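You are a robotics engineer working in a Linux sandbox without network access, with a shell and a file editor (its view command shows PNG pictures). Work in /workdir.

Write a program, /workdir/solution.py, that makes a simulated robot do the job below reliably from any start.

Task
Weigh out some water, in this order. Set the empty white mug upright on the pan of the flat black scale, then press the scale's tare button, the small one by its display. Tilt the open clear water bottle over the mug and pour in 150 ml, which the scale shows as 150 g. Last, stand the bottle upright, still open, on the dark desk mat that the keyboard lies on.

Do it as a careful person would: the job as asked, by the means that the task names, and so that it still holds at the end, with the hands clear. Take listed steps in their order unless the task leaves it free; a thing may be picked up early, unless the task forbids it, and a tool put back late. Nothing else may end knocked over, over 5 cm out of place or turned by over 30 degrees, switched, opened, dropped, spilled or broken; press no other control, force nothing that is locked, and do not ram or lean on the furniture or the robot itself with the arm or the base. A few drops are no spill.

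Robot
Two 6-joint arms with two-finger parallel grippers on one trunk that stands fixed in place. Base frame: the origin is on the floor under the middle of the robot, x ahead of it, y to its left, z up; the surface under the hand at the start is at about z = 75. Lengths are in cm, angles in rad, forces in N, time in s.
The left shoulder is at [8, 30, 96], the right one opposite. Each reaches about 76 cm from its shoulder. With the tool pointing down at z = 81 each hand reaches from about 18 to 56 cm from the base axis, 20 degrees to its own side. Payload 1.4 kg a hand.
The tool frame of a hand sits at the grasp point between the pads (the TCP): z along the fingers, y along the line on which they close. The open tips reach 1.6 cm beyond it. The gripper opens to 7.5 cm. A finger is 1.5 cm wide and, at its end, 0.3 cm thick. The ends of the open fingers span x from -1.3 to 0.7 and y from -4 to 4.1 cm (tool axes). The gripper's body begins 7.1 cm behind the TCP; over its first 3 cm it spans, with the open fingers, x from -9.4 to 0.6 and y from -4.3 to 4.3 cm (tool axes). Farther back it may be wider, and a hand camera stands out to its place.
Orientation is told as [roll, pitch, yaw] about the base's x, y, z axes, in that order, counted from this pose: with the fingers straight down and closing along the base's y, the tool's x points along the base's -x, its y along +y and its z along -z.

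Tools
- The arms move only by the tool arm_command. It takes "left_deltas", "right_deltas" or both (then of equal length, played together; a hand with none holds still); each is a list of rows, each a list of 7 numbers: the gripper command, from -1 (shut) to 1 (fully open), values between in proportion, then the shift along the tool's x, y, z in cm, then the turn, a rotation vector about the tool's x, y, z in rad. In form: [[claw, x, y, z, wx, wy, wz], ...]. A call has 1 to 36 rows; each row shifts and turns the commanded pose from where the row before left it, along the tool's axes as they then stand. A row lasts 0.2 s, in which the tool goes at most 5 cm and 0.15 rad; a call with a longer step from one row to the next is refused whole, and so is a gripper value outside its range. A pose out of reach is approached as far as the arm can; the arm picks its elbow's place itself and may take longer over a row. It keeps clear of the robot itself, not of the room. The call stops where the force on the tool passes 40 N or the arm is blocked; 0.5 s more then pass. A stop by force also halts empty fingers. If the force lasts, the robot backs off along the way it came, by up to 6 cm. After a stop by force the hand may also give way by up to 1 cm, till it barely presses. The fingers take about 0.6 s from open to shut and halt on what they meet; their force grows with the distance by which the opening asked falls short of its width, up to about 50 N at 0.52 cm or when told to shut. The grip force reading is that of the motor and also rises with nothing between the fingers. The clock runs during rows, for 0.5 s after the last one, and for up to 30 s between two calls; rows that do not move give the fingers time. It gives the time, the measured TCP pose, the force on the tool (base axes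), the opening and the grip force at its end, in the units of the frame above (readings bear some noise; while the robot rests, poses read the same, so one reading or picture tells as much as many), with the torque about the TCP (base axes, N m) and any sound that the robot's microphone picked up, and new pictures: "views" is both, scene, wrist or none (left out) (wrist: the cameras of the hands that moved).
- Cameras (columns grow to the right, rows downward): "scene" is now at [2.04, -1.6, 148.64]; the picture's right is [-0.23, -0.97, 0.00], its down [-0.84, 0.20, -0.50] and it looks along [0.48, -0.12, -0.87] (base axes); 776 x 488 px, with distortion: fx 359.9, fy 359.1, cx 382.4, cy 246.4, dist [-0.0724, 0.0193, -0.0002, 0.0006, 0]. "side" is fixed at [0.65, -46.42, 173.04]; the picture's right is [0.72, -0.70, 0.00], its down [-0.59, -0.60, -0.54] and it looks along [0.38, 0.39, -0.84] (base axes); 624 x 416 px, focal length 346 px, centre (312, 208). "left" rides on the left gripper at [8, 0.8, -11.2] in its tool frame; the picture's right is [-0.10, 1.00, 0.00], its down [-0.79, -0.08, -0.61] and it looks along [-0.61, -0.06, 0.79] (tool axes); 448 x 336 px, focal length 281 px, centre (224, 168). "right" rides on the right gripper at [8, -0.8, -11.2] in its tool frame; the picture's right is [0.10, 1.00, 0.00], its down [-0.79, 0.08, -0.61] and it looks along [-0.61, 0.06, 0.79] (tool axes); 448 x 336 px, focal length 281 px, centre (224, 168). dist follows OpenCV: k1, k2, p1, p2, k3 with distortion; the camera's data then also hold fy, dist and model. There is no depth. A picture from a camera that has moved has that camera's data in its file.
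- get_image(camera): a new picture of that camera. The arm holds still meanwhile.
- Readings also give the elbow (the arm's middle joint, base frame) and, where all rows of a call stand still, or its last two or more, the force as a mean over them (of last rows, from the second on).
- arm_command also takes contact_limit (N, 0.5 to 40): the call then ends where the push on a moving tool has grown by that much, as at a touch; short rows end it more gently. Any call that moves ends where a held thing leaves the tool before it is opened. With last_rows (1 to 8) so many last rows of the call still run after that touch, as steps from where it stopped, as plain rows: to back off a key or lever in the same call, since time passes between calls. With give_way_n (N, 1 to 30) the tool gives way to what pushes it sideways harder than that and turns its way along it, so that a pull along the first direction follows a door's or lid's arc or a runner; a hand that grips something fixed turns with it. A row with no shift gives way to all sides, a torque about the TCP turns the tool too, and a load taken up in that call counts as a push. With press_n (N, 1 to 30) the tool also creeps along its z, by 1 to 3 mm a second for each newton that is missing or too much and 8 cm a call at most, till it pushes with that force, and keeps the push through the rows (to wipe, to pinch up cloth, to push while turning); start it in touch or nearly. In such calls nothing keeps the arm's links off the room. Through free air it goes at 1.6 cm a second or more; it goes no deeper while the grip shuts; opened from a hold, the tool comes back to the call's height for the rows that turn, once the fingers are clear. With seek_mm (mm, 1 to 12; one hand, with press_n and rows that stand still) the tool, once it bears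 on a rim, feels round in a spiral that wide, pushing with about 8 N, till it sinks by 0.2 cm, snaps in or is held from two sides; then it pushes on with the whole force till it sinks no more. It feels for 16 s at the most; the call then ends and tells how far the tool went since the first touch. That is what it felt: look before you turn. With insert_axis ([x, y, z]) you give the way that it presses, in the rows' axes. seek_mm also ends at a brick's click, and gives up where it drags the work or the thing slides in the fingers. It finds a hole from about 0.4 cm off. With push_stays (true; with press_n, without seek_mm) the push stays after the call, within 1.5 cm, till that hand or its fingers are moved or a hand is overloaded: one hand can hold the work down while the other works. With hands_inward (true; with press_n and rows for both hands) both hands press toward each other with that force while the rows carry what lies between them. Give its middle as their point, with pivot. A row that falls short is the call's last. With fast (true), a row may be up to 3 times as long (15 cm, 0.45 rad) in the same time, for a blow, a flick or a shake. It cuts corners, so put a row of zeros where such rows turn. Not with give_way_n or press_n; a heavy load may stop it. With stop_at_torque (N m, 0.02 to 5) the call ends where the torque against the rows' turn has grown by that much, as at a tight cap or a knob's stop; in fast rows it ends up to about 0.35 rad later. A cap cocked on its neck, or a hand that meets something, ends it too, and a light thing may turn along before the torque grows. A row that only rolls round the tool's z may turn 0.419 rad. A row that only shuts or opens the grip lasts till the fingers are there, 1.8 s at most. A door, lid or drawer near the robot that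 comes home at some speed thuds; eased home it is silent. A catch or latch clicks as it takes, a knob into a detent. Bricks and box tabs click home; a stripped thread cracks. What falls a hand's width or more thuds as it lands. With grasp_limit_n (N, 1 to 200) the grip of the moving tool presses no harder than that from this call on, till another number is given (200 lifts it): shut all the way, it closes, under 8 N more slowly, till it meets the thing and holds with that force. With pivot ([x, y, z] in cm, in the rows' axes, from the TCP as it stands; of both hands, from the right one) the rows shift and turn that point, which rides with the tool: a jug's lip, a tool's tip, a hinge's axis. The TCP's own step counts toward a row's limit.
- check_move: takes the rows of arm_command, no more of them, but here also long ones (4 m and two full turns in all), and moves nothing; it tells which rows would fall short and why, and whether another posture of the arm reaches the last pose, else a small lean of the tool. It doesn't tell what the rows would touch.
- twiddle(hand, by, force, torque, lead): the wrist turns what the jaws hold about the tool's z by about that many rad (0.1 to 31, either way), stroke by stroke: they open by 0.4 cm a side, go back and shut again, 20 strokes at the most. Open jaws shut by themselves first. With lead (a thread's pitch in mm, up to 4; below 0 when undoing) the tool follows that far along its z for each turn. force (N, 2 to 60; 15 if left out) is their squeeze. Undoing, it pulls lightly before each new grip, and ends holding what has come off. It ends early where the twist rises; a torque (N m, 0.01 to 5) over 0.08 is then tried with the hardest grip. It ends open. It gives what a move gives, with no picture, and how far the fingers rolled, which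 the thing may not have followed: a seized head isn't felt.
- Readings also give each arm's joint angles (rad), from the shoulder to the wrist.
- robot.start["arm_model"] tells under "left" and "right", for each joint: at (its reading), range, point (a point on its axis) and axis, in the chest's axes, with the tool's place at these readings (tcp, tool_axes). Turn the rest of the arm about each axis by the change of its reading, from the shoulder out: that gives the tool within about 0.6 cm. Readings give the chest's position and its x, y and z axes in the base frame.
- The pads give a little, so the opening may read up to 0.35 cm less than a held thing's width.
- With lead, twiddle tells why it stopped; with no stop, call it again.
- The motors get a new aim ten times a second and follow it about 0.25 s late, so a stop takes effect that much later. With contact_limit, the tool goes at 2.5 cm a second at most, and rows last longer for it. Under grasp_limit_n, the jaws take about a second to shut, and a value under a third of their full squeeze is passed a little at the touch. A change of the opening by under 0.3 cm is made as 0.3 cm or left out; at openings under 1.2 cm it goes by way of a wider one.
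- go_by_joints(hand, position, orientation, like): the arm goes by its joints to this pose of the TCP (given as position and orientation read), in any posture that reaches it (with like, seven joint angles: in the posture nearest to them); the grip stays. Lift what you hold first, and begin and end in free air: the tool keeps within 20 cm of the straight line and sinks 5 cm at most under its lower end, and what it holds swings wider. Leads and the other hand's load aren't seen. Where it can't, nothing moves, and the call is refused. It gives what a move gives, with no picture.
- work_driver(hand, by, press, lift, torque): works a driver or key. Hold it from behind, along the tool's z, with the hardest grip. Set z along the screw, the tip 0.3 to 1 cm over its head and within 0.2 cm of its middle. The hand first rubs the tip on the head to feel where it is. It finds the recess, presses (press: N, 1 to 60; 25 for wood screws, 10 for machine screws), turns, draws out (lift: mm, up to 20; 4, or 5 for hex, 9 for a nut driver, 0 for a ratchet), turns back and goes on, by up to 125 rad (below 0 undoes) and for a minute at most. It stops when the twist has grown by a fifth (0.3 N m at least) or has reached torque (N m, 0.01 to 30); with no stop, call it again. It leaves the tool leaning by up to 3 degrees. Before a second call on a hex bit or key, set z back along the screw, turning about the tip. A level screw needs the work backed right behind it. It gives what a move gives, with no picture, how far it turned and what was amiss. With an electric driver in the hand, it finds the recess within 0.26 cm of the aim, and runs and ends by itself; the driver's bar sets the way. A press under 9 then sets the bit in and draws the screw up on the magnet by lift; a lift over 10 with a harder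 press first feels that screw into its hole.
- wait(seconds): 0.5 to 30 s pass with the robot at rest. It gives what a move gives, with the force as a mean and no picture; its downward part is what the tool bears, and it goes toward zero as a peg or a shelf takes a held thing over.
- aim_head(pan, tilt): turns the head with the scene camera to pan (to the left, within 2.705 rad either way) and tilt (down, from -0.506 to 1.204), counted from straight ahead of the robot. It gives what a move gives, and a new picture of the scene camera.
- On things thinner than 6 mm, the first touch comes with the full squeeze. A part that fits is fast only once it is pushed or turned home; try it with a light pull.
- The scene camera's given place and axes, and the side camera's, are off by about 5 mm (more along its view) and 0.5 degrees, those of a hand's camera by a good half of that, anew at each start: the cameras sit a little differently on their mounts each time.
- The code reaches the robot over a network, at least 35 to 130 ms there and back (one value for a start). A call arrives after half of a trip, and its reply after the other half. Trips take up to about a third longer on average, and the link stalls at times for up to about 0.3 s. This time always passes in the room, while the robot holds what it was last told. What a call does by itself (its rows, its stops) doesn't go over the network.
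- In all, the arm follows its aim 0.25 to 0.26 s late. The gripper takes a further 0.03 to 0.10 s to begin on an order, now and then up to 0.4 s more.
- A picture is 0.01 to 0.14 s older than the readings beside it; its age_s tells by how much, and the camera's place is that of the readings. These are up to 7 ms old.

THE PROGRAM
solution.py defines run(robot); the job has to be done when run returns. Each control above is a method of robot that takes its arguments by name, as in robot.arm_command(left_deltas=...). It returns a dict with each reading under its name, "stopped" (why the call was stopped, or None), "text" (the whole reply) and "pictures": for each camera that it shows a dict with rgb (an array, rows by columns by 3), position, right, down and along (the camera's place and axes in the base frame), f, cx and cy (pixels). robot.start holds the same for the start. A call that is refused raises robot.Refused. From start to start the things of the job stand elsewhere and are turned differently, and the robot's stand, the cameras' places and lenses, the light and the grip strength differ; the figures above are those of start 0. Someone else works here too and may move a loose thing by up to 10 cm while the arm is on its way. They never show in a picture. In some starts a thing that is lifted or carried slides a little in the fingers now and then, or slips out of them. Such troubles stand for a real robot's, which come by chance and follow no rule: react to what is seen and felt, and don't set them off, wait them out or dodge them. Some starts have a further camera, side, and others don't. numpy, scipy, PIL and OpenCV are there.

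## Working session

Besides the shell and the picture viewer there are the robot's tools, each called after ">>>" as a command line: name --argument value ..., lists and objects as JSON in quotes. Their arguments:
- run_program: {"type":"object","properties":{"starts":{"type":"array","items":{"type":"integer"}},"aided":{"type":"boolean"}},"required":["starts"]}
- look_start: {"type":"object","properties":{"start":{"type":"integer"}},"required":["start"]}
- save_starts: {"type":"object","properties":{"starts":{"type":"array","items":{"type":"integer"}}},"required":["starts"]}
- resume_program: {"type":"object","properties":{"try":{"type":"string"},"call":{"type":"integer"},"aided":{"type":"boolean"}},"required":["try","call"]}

Start 0 reads:
time_s: 0.0
left_position: [39.82, 29.83, 88.57]
left_orientation: [-0.007, -0.005, -0.007]
left_wrist_force: [-0.2, -0.8, -0.5]
left_wrist_torque: [0.0, -0.01, -0.02]
left_gripper_width: 7.5
left_grasp_force: 0.1
left_joint angles: [0.002, 0.466, 0.0, 1.625, 1.045, 1.564, -0.005]
left_elbow: [19.81, 29.99, 119.61]
right_position: [26.91, -58.82, 88.33]
right_orientation: [-0.005, 0.003, -0.001]
right_wrist_force: [0.6, 0.2, -1.0]
right_wrist_torque: [-0.01, 0.01, 0.01]
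right_gripper_width: 7.5
right_grasp_force: 0.1
right_joint angles: [-0.848, 0.478, 0.0, 1.62, 1.044, 1.578, -0.846]
right_elbow: [15.4, -40.61, 119.38]
chest position: [0.01, 0.02, 96.01]
chest axes: [[1.0, 0.0, 0.0], [0.0, 1.0, 0.0], [0.0, 0.0, 1.0]]
head pan, tilt: [-0.236, 1.049]
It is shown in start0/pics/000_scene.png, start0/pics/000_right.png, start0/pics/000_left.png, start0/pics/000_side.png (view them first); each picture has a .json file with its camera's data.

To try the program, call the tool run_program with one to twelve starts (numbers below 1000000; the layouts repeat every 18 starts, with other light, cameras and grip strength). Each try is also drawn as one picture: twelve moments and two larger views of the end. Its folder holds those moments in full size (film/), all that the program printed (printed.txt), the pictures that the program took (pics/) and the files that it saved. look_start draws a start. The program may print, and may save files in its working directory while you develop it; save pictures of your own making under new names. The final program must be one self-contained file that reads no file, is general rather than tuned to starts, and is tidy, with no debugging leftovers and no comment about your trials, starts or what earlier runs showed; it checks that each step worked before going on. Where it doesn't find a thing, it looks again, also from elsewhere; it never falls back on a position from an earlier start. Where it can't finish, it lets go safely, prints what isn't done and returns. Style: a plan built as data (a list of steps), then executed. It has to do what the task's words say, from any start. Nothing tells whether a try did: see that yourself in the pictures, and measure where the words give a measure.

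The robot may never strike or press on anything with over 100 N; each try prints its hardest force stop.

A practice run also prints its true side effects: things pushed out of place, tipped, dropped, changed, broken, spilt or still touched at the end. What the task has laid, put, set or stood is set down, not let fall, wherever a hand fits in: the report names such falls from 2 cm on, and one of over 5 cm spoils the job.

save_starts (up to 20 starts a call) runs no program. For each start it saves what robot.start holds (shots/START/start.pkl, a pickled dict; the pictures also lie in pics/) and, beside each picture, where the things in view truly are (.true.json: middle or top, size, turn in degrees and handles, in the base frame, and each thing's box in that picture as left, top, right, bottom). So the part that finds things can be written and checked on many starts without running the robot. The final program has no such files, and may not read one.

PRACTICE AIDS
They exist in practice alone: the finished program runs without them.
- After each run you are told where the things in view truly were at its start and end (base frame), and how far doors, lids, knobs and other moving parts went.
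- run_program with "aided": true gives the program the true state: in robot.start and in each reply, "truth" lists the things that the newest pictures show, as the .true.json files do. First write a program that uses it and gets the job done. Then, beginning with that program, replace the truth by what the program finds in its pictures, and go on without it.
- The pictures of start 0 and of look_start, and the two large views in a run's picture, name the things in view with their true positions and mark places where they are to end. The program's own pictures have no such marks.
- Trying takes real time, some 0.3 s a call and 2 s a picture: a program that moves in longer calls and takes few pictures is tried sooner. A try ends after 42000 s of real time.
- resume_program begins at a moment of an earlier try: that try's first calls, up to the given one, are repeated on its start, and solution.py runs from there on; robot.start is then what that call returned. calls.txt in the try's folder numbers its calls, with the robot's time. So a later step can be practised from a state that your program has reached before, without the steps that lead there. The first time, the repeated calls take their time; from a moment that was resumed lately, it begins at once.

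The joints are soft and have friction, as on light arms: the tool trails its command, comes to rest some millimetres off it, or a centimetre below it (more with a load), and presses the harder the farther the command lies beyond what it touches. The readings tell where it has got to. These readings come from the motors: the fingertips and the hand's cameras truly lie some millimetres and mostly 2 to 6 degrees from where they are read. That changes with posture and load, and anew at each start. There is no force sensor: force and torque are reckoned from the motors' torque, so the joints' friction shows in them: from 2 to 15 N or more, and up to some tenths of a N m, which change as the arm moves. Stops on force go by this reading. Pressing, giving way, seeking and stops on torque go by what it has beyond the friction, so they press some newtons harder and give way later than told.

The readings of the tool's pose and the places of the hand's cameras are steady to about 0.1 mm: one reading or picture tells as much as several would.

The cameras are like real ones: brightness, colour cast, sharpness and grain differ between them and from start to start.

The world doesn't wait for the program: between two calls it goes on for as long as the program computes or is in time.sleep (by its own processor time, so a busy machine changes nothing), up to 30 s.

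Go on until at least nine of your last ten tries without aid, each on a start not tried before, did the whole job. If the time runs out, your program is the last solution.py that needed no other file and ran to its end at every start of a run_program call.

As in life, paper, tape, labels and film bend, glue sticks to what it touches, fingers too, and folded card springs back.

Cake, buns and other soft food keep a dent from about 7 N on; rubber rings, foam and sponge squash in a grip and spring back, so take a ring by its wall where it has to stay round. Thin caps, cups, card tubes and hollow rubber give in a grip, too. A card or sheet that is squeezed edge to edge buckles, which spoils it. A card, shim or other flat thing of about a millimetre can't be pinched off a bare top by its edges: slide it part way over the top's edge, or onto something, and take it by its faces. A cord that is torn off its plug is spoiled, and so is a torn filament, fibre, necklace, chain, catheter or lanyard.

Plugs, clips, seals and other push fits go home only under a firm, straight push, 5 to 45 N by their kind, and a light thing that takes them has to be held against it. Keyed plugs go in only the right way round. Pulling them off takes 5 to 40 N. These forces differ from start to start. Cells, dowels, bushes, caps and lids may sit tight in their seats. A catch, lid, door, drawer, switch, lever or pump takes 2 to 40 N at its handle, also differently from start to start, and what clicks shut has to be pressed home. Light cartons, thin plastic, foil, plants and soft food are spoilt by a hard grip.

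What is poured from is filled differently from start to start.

```bash
cd /workdir; ls -laR . | head -60; cat start0/pics/*.json; nproc; free -g; python3 -c "import sys, numpy, scipy, cv2, PIL; print(sys.version, numpy.__version__, scipy.__version__, cv2.__version__)"
```

```text
.:
total 16
drwxr-xr-x  4 agent agent 4096 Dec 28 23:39 .
drwxr-xr-x 22 root  root  4096 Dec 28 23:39 ..
drwxr-xr-x  2 agent agent 4096 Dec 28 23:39 pics
drwxr-xr-x  3 agent agent 4096 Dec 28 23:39 start0

./pics:
total 8
drwxr-xr-x 2 agent agent 4096 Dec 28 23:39 .
drwxr-xr-x 4 agent agent 4096 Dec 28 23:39 ..

./start0:
total 12
drwxr-xr-x 3 agent agent 4096 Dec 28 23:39 .
drwxr-xr-x 4 agent agent 4096 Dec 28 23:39 ..
drwxr-xr-x 2 agent agent 4096 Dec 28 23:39 pics

./start0/pics:
total 1344
drwxr-xr-x 2 agent agent   4096 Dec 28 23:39 .
drwxr-xr-x 3 agent agent   4096 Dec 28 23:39 ..
-rw-r--r-- 1 agent agent    196 Jan  1  1970 000_left.json
-rw-r--r-- 1 agent agent 190978 Jan  1  1970 000_left.png
-rw-r--r-- 1 agent agent    197 Jan  1  1970 000_right.json
-rw-r--r-- 1 agent agent 181129 Jan  1  1970 000_right.png
-rw-r--r-- 1 agent agent    274 Jan  1  1970 000_scene.json
-rw-r--r-- 1 agent agent 528018 Jan  1  1970 000_scene.png
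-rw-r--r-- 1 agent agent    194 Jan  1  1970 000_side.json
-rw-r--r-- 1 agent agent 446026 Jan  1  1970 000_side.png
{"position": [31.76, 30.74, 99.69], "right": [0.1036, 0.9946, -0.0056], "down": [0.784, -0.0782, 0.6159], "along": [0.6121, -0.0682, -0.7878], "f": 281.2, "cx": 224.0, "cy": 168.0, "age_s": 0.023}{"position": [18.89, -59.57, 99.53], "right": [-0.0975, 0.9952, -0.0047], "down": [0.7901, 0.0804, 0.6077], "along": [0.6052, 0.0556, -0.7941], "f": 281.2, "cx": 224.0, "cy": 168.0, "age_s": 0.032}{"position": [2.04, -1.6, 148.64], "right": [-0.2339, -0.9723, 0.0], "down": [-0.8427, 0.2027, -0.4987], "along": [0.4849, -0.1166, -0.8668], "f": 359.9, "cx": 382.4, "cy": 246.4, "fy": 359.1, "dist": [-0.0724, 0.0193, -0.0002, 0.0006, 0], "model": "radial", "age_s": 0.042}{"position": [0.65, -46.42, 173.04], "right": [0.7159, -0.6982, 0.0], "down": [-0.5872, -0.6021, -0.541], "along": [0.3777, 0.3873, -0.841], "f": 346.4, "cx": 312.0, "cy": 208.0, "age_s": 0.088}2
               total        used        free      shared  buff/cache   available
Mem:               3           0           3           0           0           3
Swap:              0           0           0
3.13.15 (main, Aug  5 2026, 12:25:43) [GCC 15.3.0] 2.3.5 1.16.1 4.12.0
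```

View /workdir/start0/pics/000_scene.png

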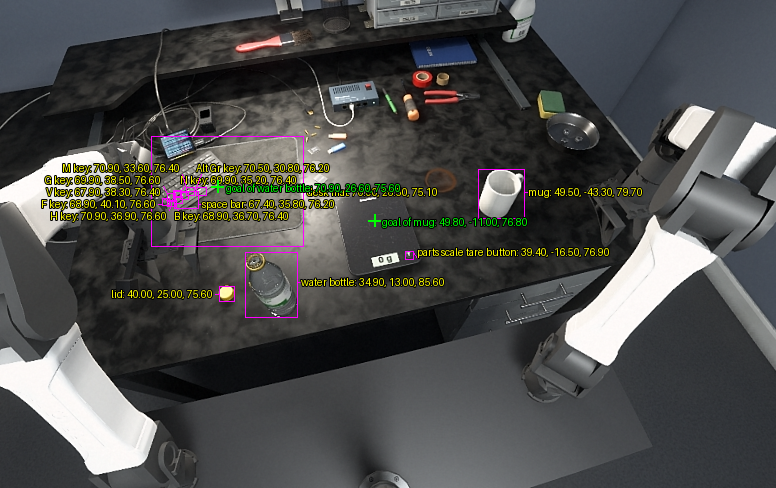

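View /workdir/start0/pics/000_right.png

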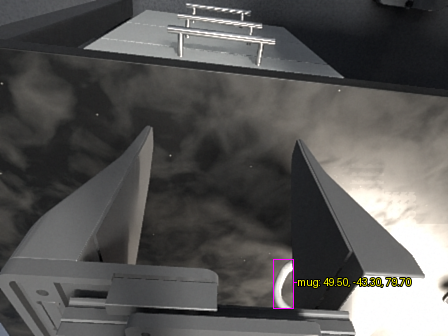

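View /workdir/start0/pics/000_left.png

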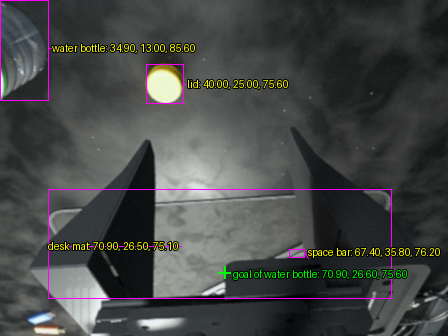

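View /workdir/start0/pics/000_side.png

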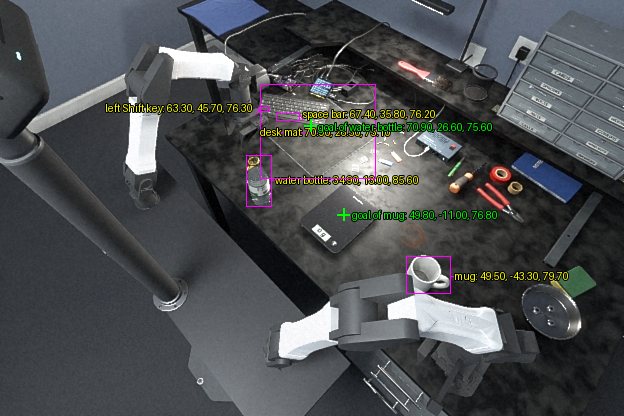

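>>> save_starts --starts '[0,1,2,3,4,5,6,7,8,9,10,11,12,13,14,15,16,17]'

```text
shots/0: start.pkl, pics/000_scene.true.json, pics/000_right.true.json, pics/000_left.true.json, pics/000_side.true.json
shots/1: start.pkl, pics/000_scene.true.json, pics/000_right.true.json, pics/000_left.true.json, pics/000_side.true.json
shots/2: start.pkl, pics/000_scene.true.json, pics/000_right.true.json, pics/000_left.true.json, pics/000_side.true.json
shots/3: start.pkl, pics/000_scene.true.json, pics/000_right.true.json, pics/000_left.true.json, pics/000_side.true.json
shots/4: start.pkl, pics/000_scene.true.json, pics/000_right.true.json, pics/000_left.true.json, pics/000_side.true.json
shots/5: start.pkl, pics/000_scene.true.json, pics/000_right.true.json, pics/000_left.true.json, pics/000_side.true.json
shots/6: start.pkl, pics/000_scene.true.json, pics/000_right.true.json, pics/000_left.true.json, pics/000_side.true.json
shots/7: start.pkl, pics/000_scene.true.json, pics/000_right.true.json, pics/000_left.true.json, pics/000_side.true.json
shots/8: start.pkl, pics/000_scene.true.json, pics/000_right.true.json, pics/000_left.true.json, pics/000_side.true.json
shots/9: start.pkl, pics/000_scene.true.json, pics/000_right.true.json, pics/000_left.true.json, pics/000_side.true.json
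shots/10: start.pkl, pics/000_scene.true.json, pics/000_right.true.json, pics/000_left.true.json, pics/000_side.true.json
shots/11: start.pkl, pics/000_scene.true.json, pics/000_right.true.json, pics/000_left.true.json, pics/000_side.true.json
shots/12: start.pkl, pics/000_scene.true.json, pics/000_right.true.json, pics/000_left.true.json, pics/000_side.true.json
shots/13: start.pkl, pics/000_scene.true.json, pics/000_right.true.json, pics/000_left.true.json, pics/000_side.true.json
shots/14: start.pkl, pics/000_scene.true.json, pics/000_right.true.json, pics/000_left.true.json, pics/000_side.true.json
shots/15: start.pkl, pics/000_scene.true.json, pics/000_right.true.json, pics/000_left.true.json, pics/000_side.true.json
shots/16: start.pkl, pics/000_scene.true.json, pics/000_right.true.json, pics/000_left.true.json, pics/000_side.true.json
shots/17: start.pkl, pics/000_scene.true.json, pics/000_right.true.json, pics/000_left.true.json, pics/000_side.true.json
```

```bash
cd /workdir; ls -R shots/0; cat shots/0/pics/000_scene.true.json; echo; python3 -c "
import pickle
s=pickle.load(open('shots/0/start.pkl','rb'))
for k,v in s.items():
    if k=='pictures':
        for c,p in v.items(): print(c,{a:(b if a!='rgb' else b.shape) for a,b in p.items()})
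    else: print(k,':',v)
"
```

```text
shots/0:
pics
start.pkl

shots/0/pics:
000_left.json
000_left.png
000_left.true.json
000_right.json
000_right.png
000_right.true.json
000_scene.json
000_scene.png
000_scene.true.json
000_side.json
000_side.png
000_side.true.json
{"time_s": 0.0, "things": [{"name": "mug", "centre": [49.5, -43.3, 79.7], "size": [11.6, 7.8, 9.5], "yaw": -69.0, "tilt": 0, "foot_top_z": [75.0, 84.5], "handles": [[51.4, -48.3, 80.5]], "box": [478, 169, 524, 218]}, {"name": "parts scale pan", "top": [49.8, -11.0, 76.8], "size": [14.6, 14.0], "yaw": -90.0}, {"name": "parts scale tare button", "centre": [39.4, -16.5, 76.9], "handles": [[39.4, -16.5, 77.1]], "moves": "slides", "axis": [0.0, 0.0, -1.0], "now": -0.0, "shut_open": [0.0, 0.2], "box": [405, 251, 413, 259]}, {"name": "water bottle", "centre": [34.9, 13.0, 85.6], "size": [6.4, 6.4, 21.3], "yaw": -118.0, "tilt": 0, "foot_top_z": [75.0, 96.3], "box": [245, 252, 297, 317]}, {"name": "desk mat", "centre": [70.9, 26.5, 75.1], "size": [43.0, 32.2, 0.3], "yaw": -93.0, "tilt": 0, "foot_top_z": [75.0, 75.3], "box": [151, 136, 303, 246]}, {"name": "lid", "centre": [40.0, 25.0, 75.6], "size": [3.2, 3.2, 1.3], "yaw": -90.0, "tilt": 0, "foot_top_z": [75.0, 76.3], "box": [219, 286, 234, 301]}, {"name": "space bar", "centre": [67.4, 35.8, 76.2], "handles": [[67.4, 35.8, 76.3]], "moves": "slides", "axis": [0.1, 0.06, -0.99], "now": -0.0, "shut_open": [0.0, 0.2], "box": [174, 191, 198, 208]}, {"name": "left Shift key", "centre": [63.3, 45.7, 76.3], "handles": [[63.3, 45.7, 76.5]], "moves": "slides", "axis": [0.1, 0.06, -0.99], "now": -0.0, "shut_open": [0.0, 0.2]}, {"name": "V key", "centre": [67.9, 38.3, 76.4], "handles": [[67.9, 38.3, 76.5]], "moves": "slides", "axis": [0.1, 0.06, -0.99], "now": -0.0, "shut_open":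 [0.0, 0.2], "box": [167, 200, 176, 206]}, {"name": "B key", "centre": [68.9, 36.7, 76.4], "handles": [[68.9, 36.7, 76.5]], "moves": "slides", "axis": [0.1, 0.06, -0.99], "now": -0.0, "shut_open": [0.0, 0.2], "box": [174, 196, 182, 203]}, {"name": "N key", "centre": [69.9, 35.2, 76.4], "handles": [[69.9, 35.1, 76.5]], "moves": "slides", "axis": [0.1, 0.06, -0.99], "now": -0.0, "shut_open": [0.0, 0.2], "box": [180, 192, 188, 199]}, {"name": "F key", "centre": [68.9, 40.1, 76.6], "handles": [[68.9, 40.1, 76.7]], "moves": "slides", "axis": [0.1, 0.06, -0.99], "now": -0.0, "shut_open": [0.0, 0.2], "box": [162, 198, 169, 205]}, {"name": "Alt Gr key", "centre": [70.5, 30.8, 76.2], "handles": [[70.5, 30.8, 76.3]], "moves": "slides", "axis": [0.1, 0.06, -0.99], "now": -0.0, "shut_open": [0.0, 0.2], "box": [196, 187, 206, 195]}, {"name": "G key", "centre": [69.9, 38.5, 76.6], "handles": [[69.9, 38.5, 76.7]], "moves": "slides", "axis": [0.1, 0.06, -0.99], "now": -0.0, "shut_open": [0.0, 0.2], "box": [167, 193, 175, 201]}, {"name": "M key", "centre": [70.9, 33.6, 76.4], "handles": [[70.9, 33.6, 76.5]], "moves": "slides", "axis": [0.1, 0.06, -0.99], "now": -0.0, "shut_open": [0.0, 0.2], "box": [186, 187, 194, 195]}, {"name": "H key", "centre": [70.9, 36.9, 76.6], "handles": [[70.9, 36.9, 76.7]], "moves": "slides", "axis": [0.1, 0.06, -0.99], "now": -0.0, "shut_open": [0.0, 0.2], "box": [173, 190, 181, 197]}]}
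stopped : None
text : time_s: 0.0
left_position: [39.82, 29.83, 88.57]
left_orientation: [-0.007, -0.005, -0.007]
left_wrist_force: [-0.2, -0.8, -0.5]
left_wrist_torque: [0.0, -0.01, -0.02]
left_gripper_width: 7.5
left_grasp_force: 0.1
left_joint angles: [0.002, 0.466, 0.0, 1.625, 1.045, 1.564, -0.005]
left_elbow: [19.81, 29.99, 119.61]
right_position: [26.91, -58.82, 88.33]
right_orientation: [-0.005, 0.003, -0.001]
right_wrist_force: [0.6, 0.2, -1.0]
right_wrist_torque: [-0.01, 0.01, 0.01]
right_gripper_width: 7.5
right_grasp_force: 0.1
right_joint angles: [-0.848, 0.478, 0.0, 1.62, 1.044, 1.578, -0.846]
right_elbow: [15.4, -40.61, 119.38]
chest position: [0.01, 0.02, 96.01]
chest axes: [[1.0, 0.0, 0.0], [0.0, 1.0, 0.0], [0.0, 0.0, 1.0]]
head pan, tilt: [-0.236, 1.049]
time_s : 0.0
left_position : [39.82, 29.83, 88.57]
left_orientation : [-0.007, -0.005, -0.007]
left_wrist_force : [-0.2, -0.8, -0.5]
left_wrist_torque : [0.0, -0.01, -0.02]
left_gripper_width : 7.5
left_grasp_force : 0.1
left_joint angles : [0.002, 0.466, 0.0, 1.625, 1.045, 1.564, -0.005]
left_elbow : [19.81, 29.99, 119.61]
right_position : [26.91, -58.82, 88.33]
right_orientation : [-0.005, 0.003, -0.001]
right_wrist_force : [0.6, 0.2, -1.0]
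right_wrist_torque : [-0.01, 0.01, 0.01]
right_gripper_width : 7.5
right_grasp_force : 0.1
right_joint angles : [-0.848, 0.478, 0.0, 1.62, 1.044, 1.578, -0.846]
right_elbow : [15.4, -40.61, 119.38]
chest position : [0.01, 0.02, 96.01]
chest axes : [[1.0, 0.0, 0.0], [0.0, 1.0, 0.0], [0.0, 0.0, 1.0]]
head pan, tilt : [-0.236, 1.049]
scene {'position': array([  2.04,  -1.6 , 148.64]), 'right': array([-0.2339, -0.9723,  0.    ]), 'down': array([-0.8427,  0.2027, -0.4987]), 'along': array([ 0.4849, -0.1166, -0.8668]), 'f': 359.9, 'cx': 382.4, 'cy': 246.4, 'fy': 359.1, 'dist': array([-0.0724,  0.0193, -0.0002,  0.0006,  0.    ]), 'model': 'radial', 'age_s': 0.042, 'rgb': (488, 776, 3)}
right {'position': array([ 18.89, -59.57,  99.53]), 'right': array([-0.0975,  0.9952, -0.0047]), 'down': array([0.7901, 0.0804, 0.6077]), 'along': array([ 0.6052,  0.0556, -0.7941]), 'f': 281.2, 'cx': 224.0, 'cy': 168.0, 'age_s': 0.032, 'rgb': (336, 448, 3)}
left {'position': array([31.76, 30.74, 99.69]), 'right': array([ 0.1036,  0.9946, -0.0056]), 'down': array([ 0.784 , -0.0782,  0.6159]), 'along': array([ 0.6121, -0.0682, -0.7878]), 'f': 281.2, 'cx': 224.0, 'cy': 168.0, 'age_s': 0.023, 'rgb': (336, 448, 3)}
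side {'position': array([  0.65, -46.42, 173.04]), 'right': array([ 0.7159, -0.6982,  0.    ]), 'down': array([-0.5872, -0.6021, -0.541 ]), 'along': array([ 0.3777,  0.3873, -0.841 ]), 'f': 346.4, 'cx': 312.0, 'cy': 208.0, 'age_s': 0.088, 'rgb': (416, 624, 3)}
arm_model : {'left': {'at': [0.00227, 0.4653, 0.0, 1.62508, 1.0458, 1.56416, -0.00524], 'range': [[-2.58309, 3.01942], [-1.53589, 2.05949], [0.0, 0.0], [0.03491, 3.05433], [-1.53589, 1.53589], [0.03491, 3.10669], [-2.05949, 2.05949]], 'point': [[6.0, 30.0, -4.09], [8.0, 29.99, 0.0], [8.0, 29.99, 0.0], [19.85, 29.97, 23.59], [44.09, 29.91, 16.64], [48.08, 29.91, 9.26], [44.15, 29.89, 5.71]], 'axis': [[0.0, 0.0, -1.0], [0.0022, 1.0, 0.0], [0.0, 0.0, 0.0], [0.0022, 1.0, 0.0], [0.0022, 1.0, 0.0], [1.0, -0.0022, 0.0055], [-0.0055, 0.0067, 1.0]], 'slides': [False, False, False, False, False, False, False], 'tcp': [39.82, 29.84, -7.42], 'tool_axes': [[-1.0, 0.0075, -0.0055], [0.0075, 1.0, -0.0066], [0.0055, -0.0067, -1.0]]}, 'right': {'at': [-0.84736, 0.47752, 0.0, 1.61932, 1.04318, 1.5776, -0.84614], 'range': [[-2.58309, 3.01942], [-1.53589, 2.05949], [0.0, 0.0], [0.03491, 3.05433], [-1.53589, 1.53589], [0.03491, 3.10669], [-2.05949, 2.05949]], 'point': [[6.0, -30.0, -4.09], [7.33, -31.5, 0.0], [7.33, -31.5, 0.0], [15.36, -40.59, 23.45], [31.38, -58.73, 16.34], [34.0, -61.7, 8.94], [31.37, -58.76, 5.41]], 'axis': [[0.0, 0.0, 1.0], [0.7495, 0.662, 0.0], [0.0, 0.0, 0.0], [0.7495, 0.662, 0.0], [0.7495, 0.662, 0.0], [-0.662, 0.7495, -0.0016], [-0.0041, -0.0058, -1.0]], 'slides': [False, False, False, False, False, False, False], 'tcp': [26.91, -58.83, -7.68], 'tool_axes': [[-1.0, 0.0012, 0.0041], [0.0012, 1.0, -0.0058], [-0.0041, -0.0058, -1.0]]}}
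```

```bash
cd /workdir; mkdir -p dev; cat > dev/summ.py <<'E'
import pickle, json, glob, sys
import numpy as np
for s in map(int,sys.argv[1:]):
    st=pickle.load(open(f'shots/{s}/start.pkl','rb'))
    th={}
    for f in glob.glob(f'shots/{s}/pics/*.true.json'):
        for t in json.load(open(f))['things']:
            th[t['name']]=t
    print('==',s, 'L',st['left_position'],'R',st['right_position'],'head',st['head pan, tilt'],list(st['pictures']), st['chest position'], st['pictures']['scene']['f'])
    for n,t in th.items():
        if 'key' in n: continue
        print('   ',n,{k:v for k,v in t.items() if k in('centre','top','size','yaw','foot_top_z','handles')})
E
python3 dev/summ.py $(seq 0 17)
```

```text
== 0 L [39.82, 29.83, 88.57] R [26.91, -58.82, 88.33] head [-0.236, 1.049] ['scene', 'right', 'left', 'side'] [0.01, 0.02, 96.01] 359.9
    mug {'centre': [49.5, -43.3, 79.7], 'size': [11.6, 7.8, 9.5], 'yaw': -69.0, 'foot_top_z': [75.0, 84.5], 'handles': [[51.4, -48.3, 80.5]]}
    parts scale pan {'top': [49.8, -11.0, 76.8], 'size': [14.6, 14.0], 'yaw': -90.0}
    parts scale tare button {'centre': [39.4, -16.5, 76.9], 'handles': [[39.4, -16.5, 77.1]]}
    water bottle {'centre': [34.9, 13.0, 85.6], 'size': [6.4, 6.4, 21.3], 'yaw': -118.0, 'foot_top_z': [75.0, 96.3]}
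    desk mat {'centre': [70.9, 26.5, 75.1], 'size': [43.0, 32.2, 0.3], 'yaw': -93.0, 'foot_top_z': [75.0, 75.3]}
    lid {'centre': [40.0, 25.0, 75.6], 'size': [3.2, 3.2, 1.3], 'yaw': -90.0, 'foot_top_z': [75.0, 76.3]}
    space bar {'centre': [67.4, 35.8, 76.2], 'handles': [[67.4, 35.8, 76.3]]}Traceback (most recent call last):
  File "/workdir/dev/summ.py", line 9, in <module>
    print('==',s, 'L',st['left_position'],'R',st['right_position'],'head',st['head pan, tilt'],list(st['pictures']), st['chest position'], st['pictures']['scene']['f'])
                                                                          ~~^^^^^^^^^^^^^^^^^^
KeyError: 'head pan, tilt'
```

```bash
cd /workdir; cat > dev/mont.py <<'E'
import sys, cv2, numpy as np
out=sys.argv[1]; cols=int(sys.argv[2]); sc=float(sys.argv[3]); fs=sys.argv[4:]
ims=[]
for f in fs:
    im=cv2.imread(f); im=cv2.resize(im,None,fx=sc,fy=sc,interpolation=cv2.INTER_AREA if sc<1 else cv2.INTER_CUBIC)
    cv2.putText(im,'/'.join(f.split('/')[-3:]).replace('pics/','').replace('.png',''),(3,14),0,0.5,(0,255,255),1); ims.append(im)
h=max(i.shape[0] for i in ims); w=max(i.shape[1] for i in ims)
rows=(len(ims)+cols-1)//cols
M=np.zeros((rows*h,cols*w,3),np.uint8)
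for k,i in enumerate(ims): M[k//cols*h:k//cols*h+i.shape[0],k%cols*w:k%cols*w+i.shape[1]]=i
cv2.imwrite(out,M)
E
python3 dev/mont.py dev/m1.png 2 1 shots/{0,1,2,3,4,5}/pics/000_scene.png
python3 dev/mont.py dev/m2.png 2 1 shots/{6,7,8,9,10,11}/pics/000_scene.png
python3 dev/mont.py dev/m3.png 2 1 shots/{12,13,14,15,16,17}/pics/000_scene.png
```

```text
(no output)
```

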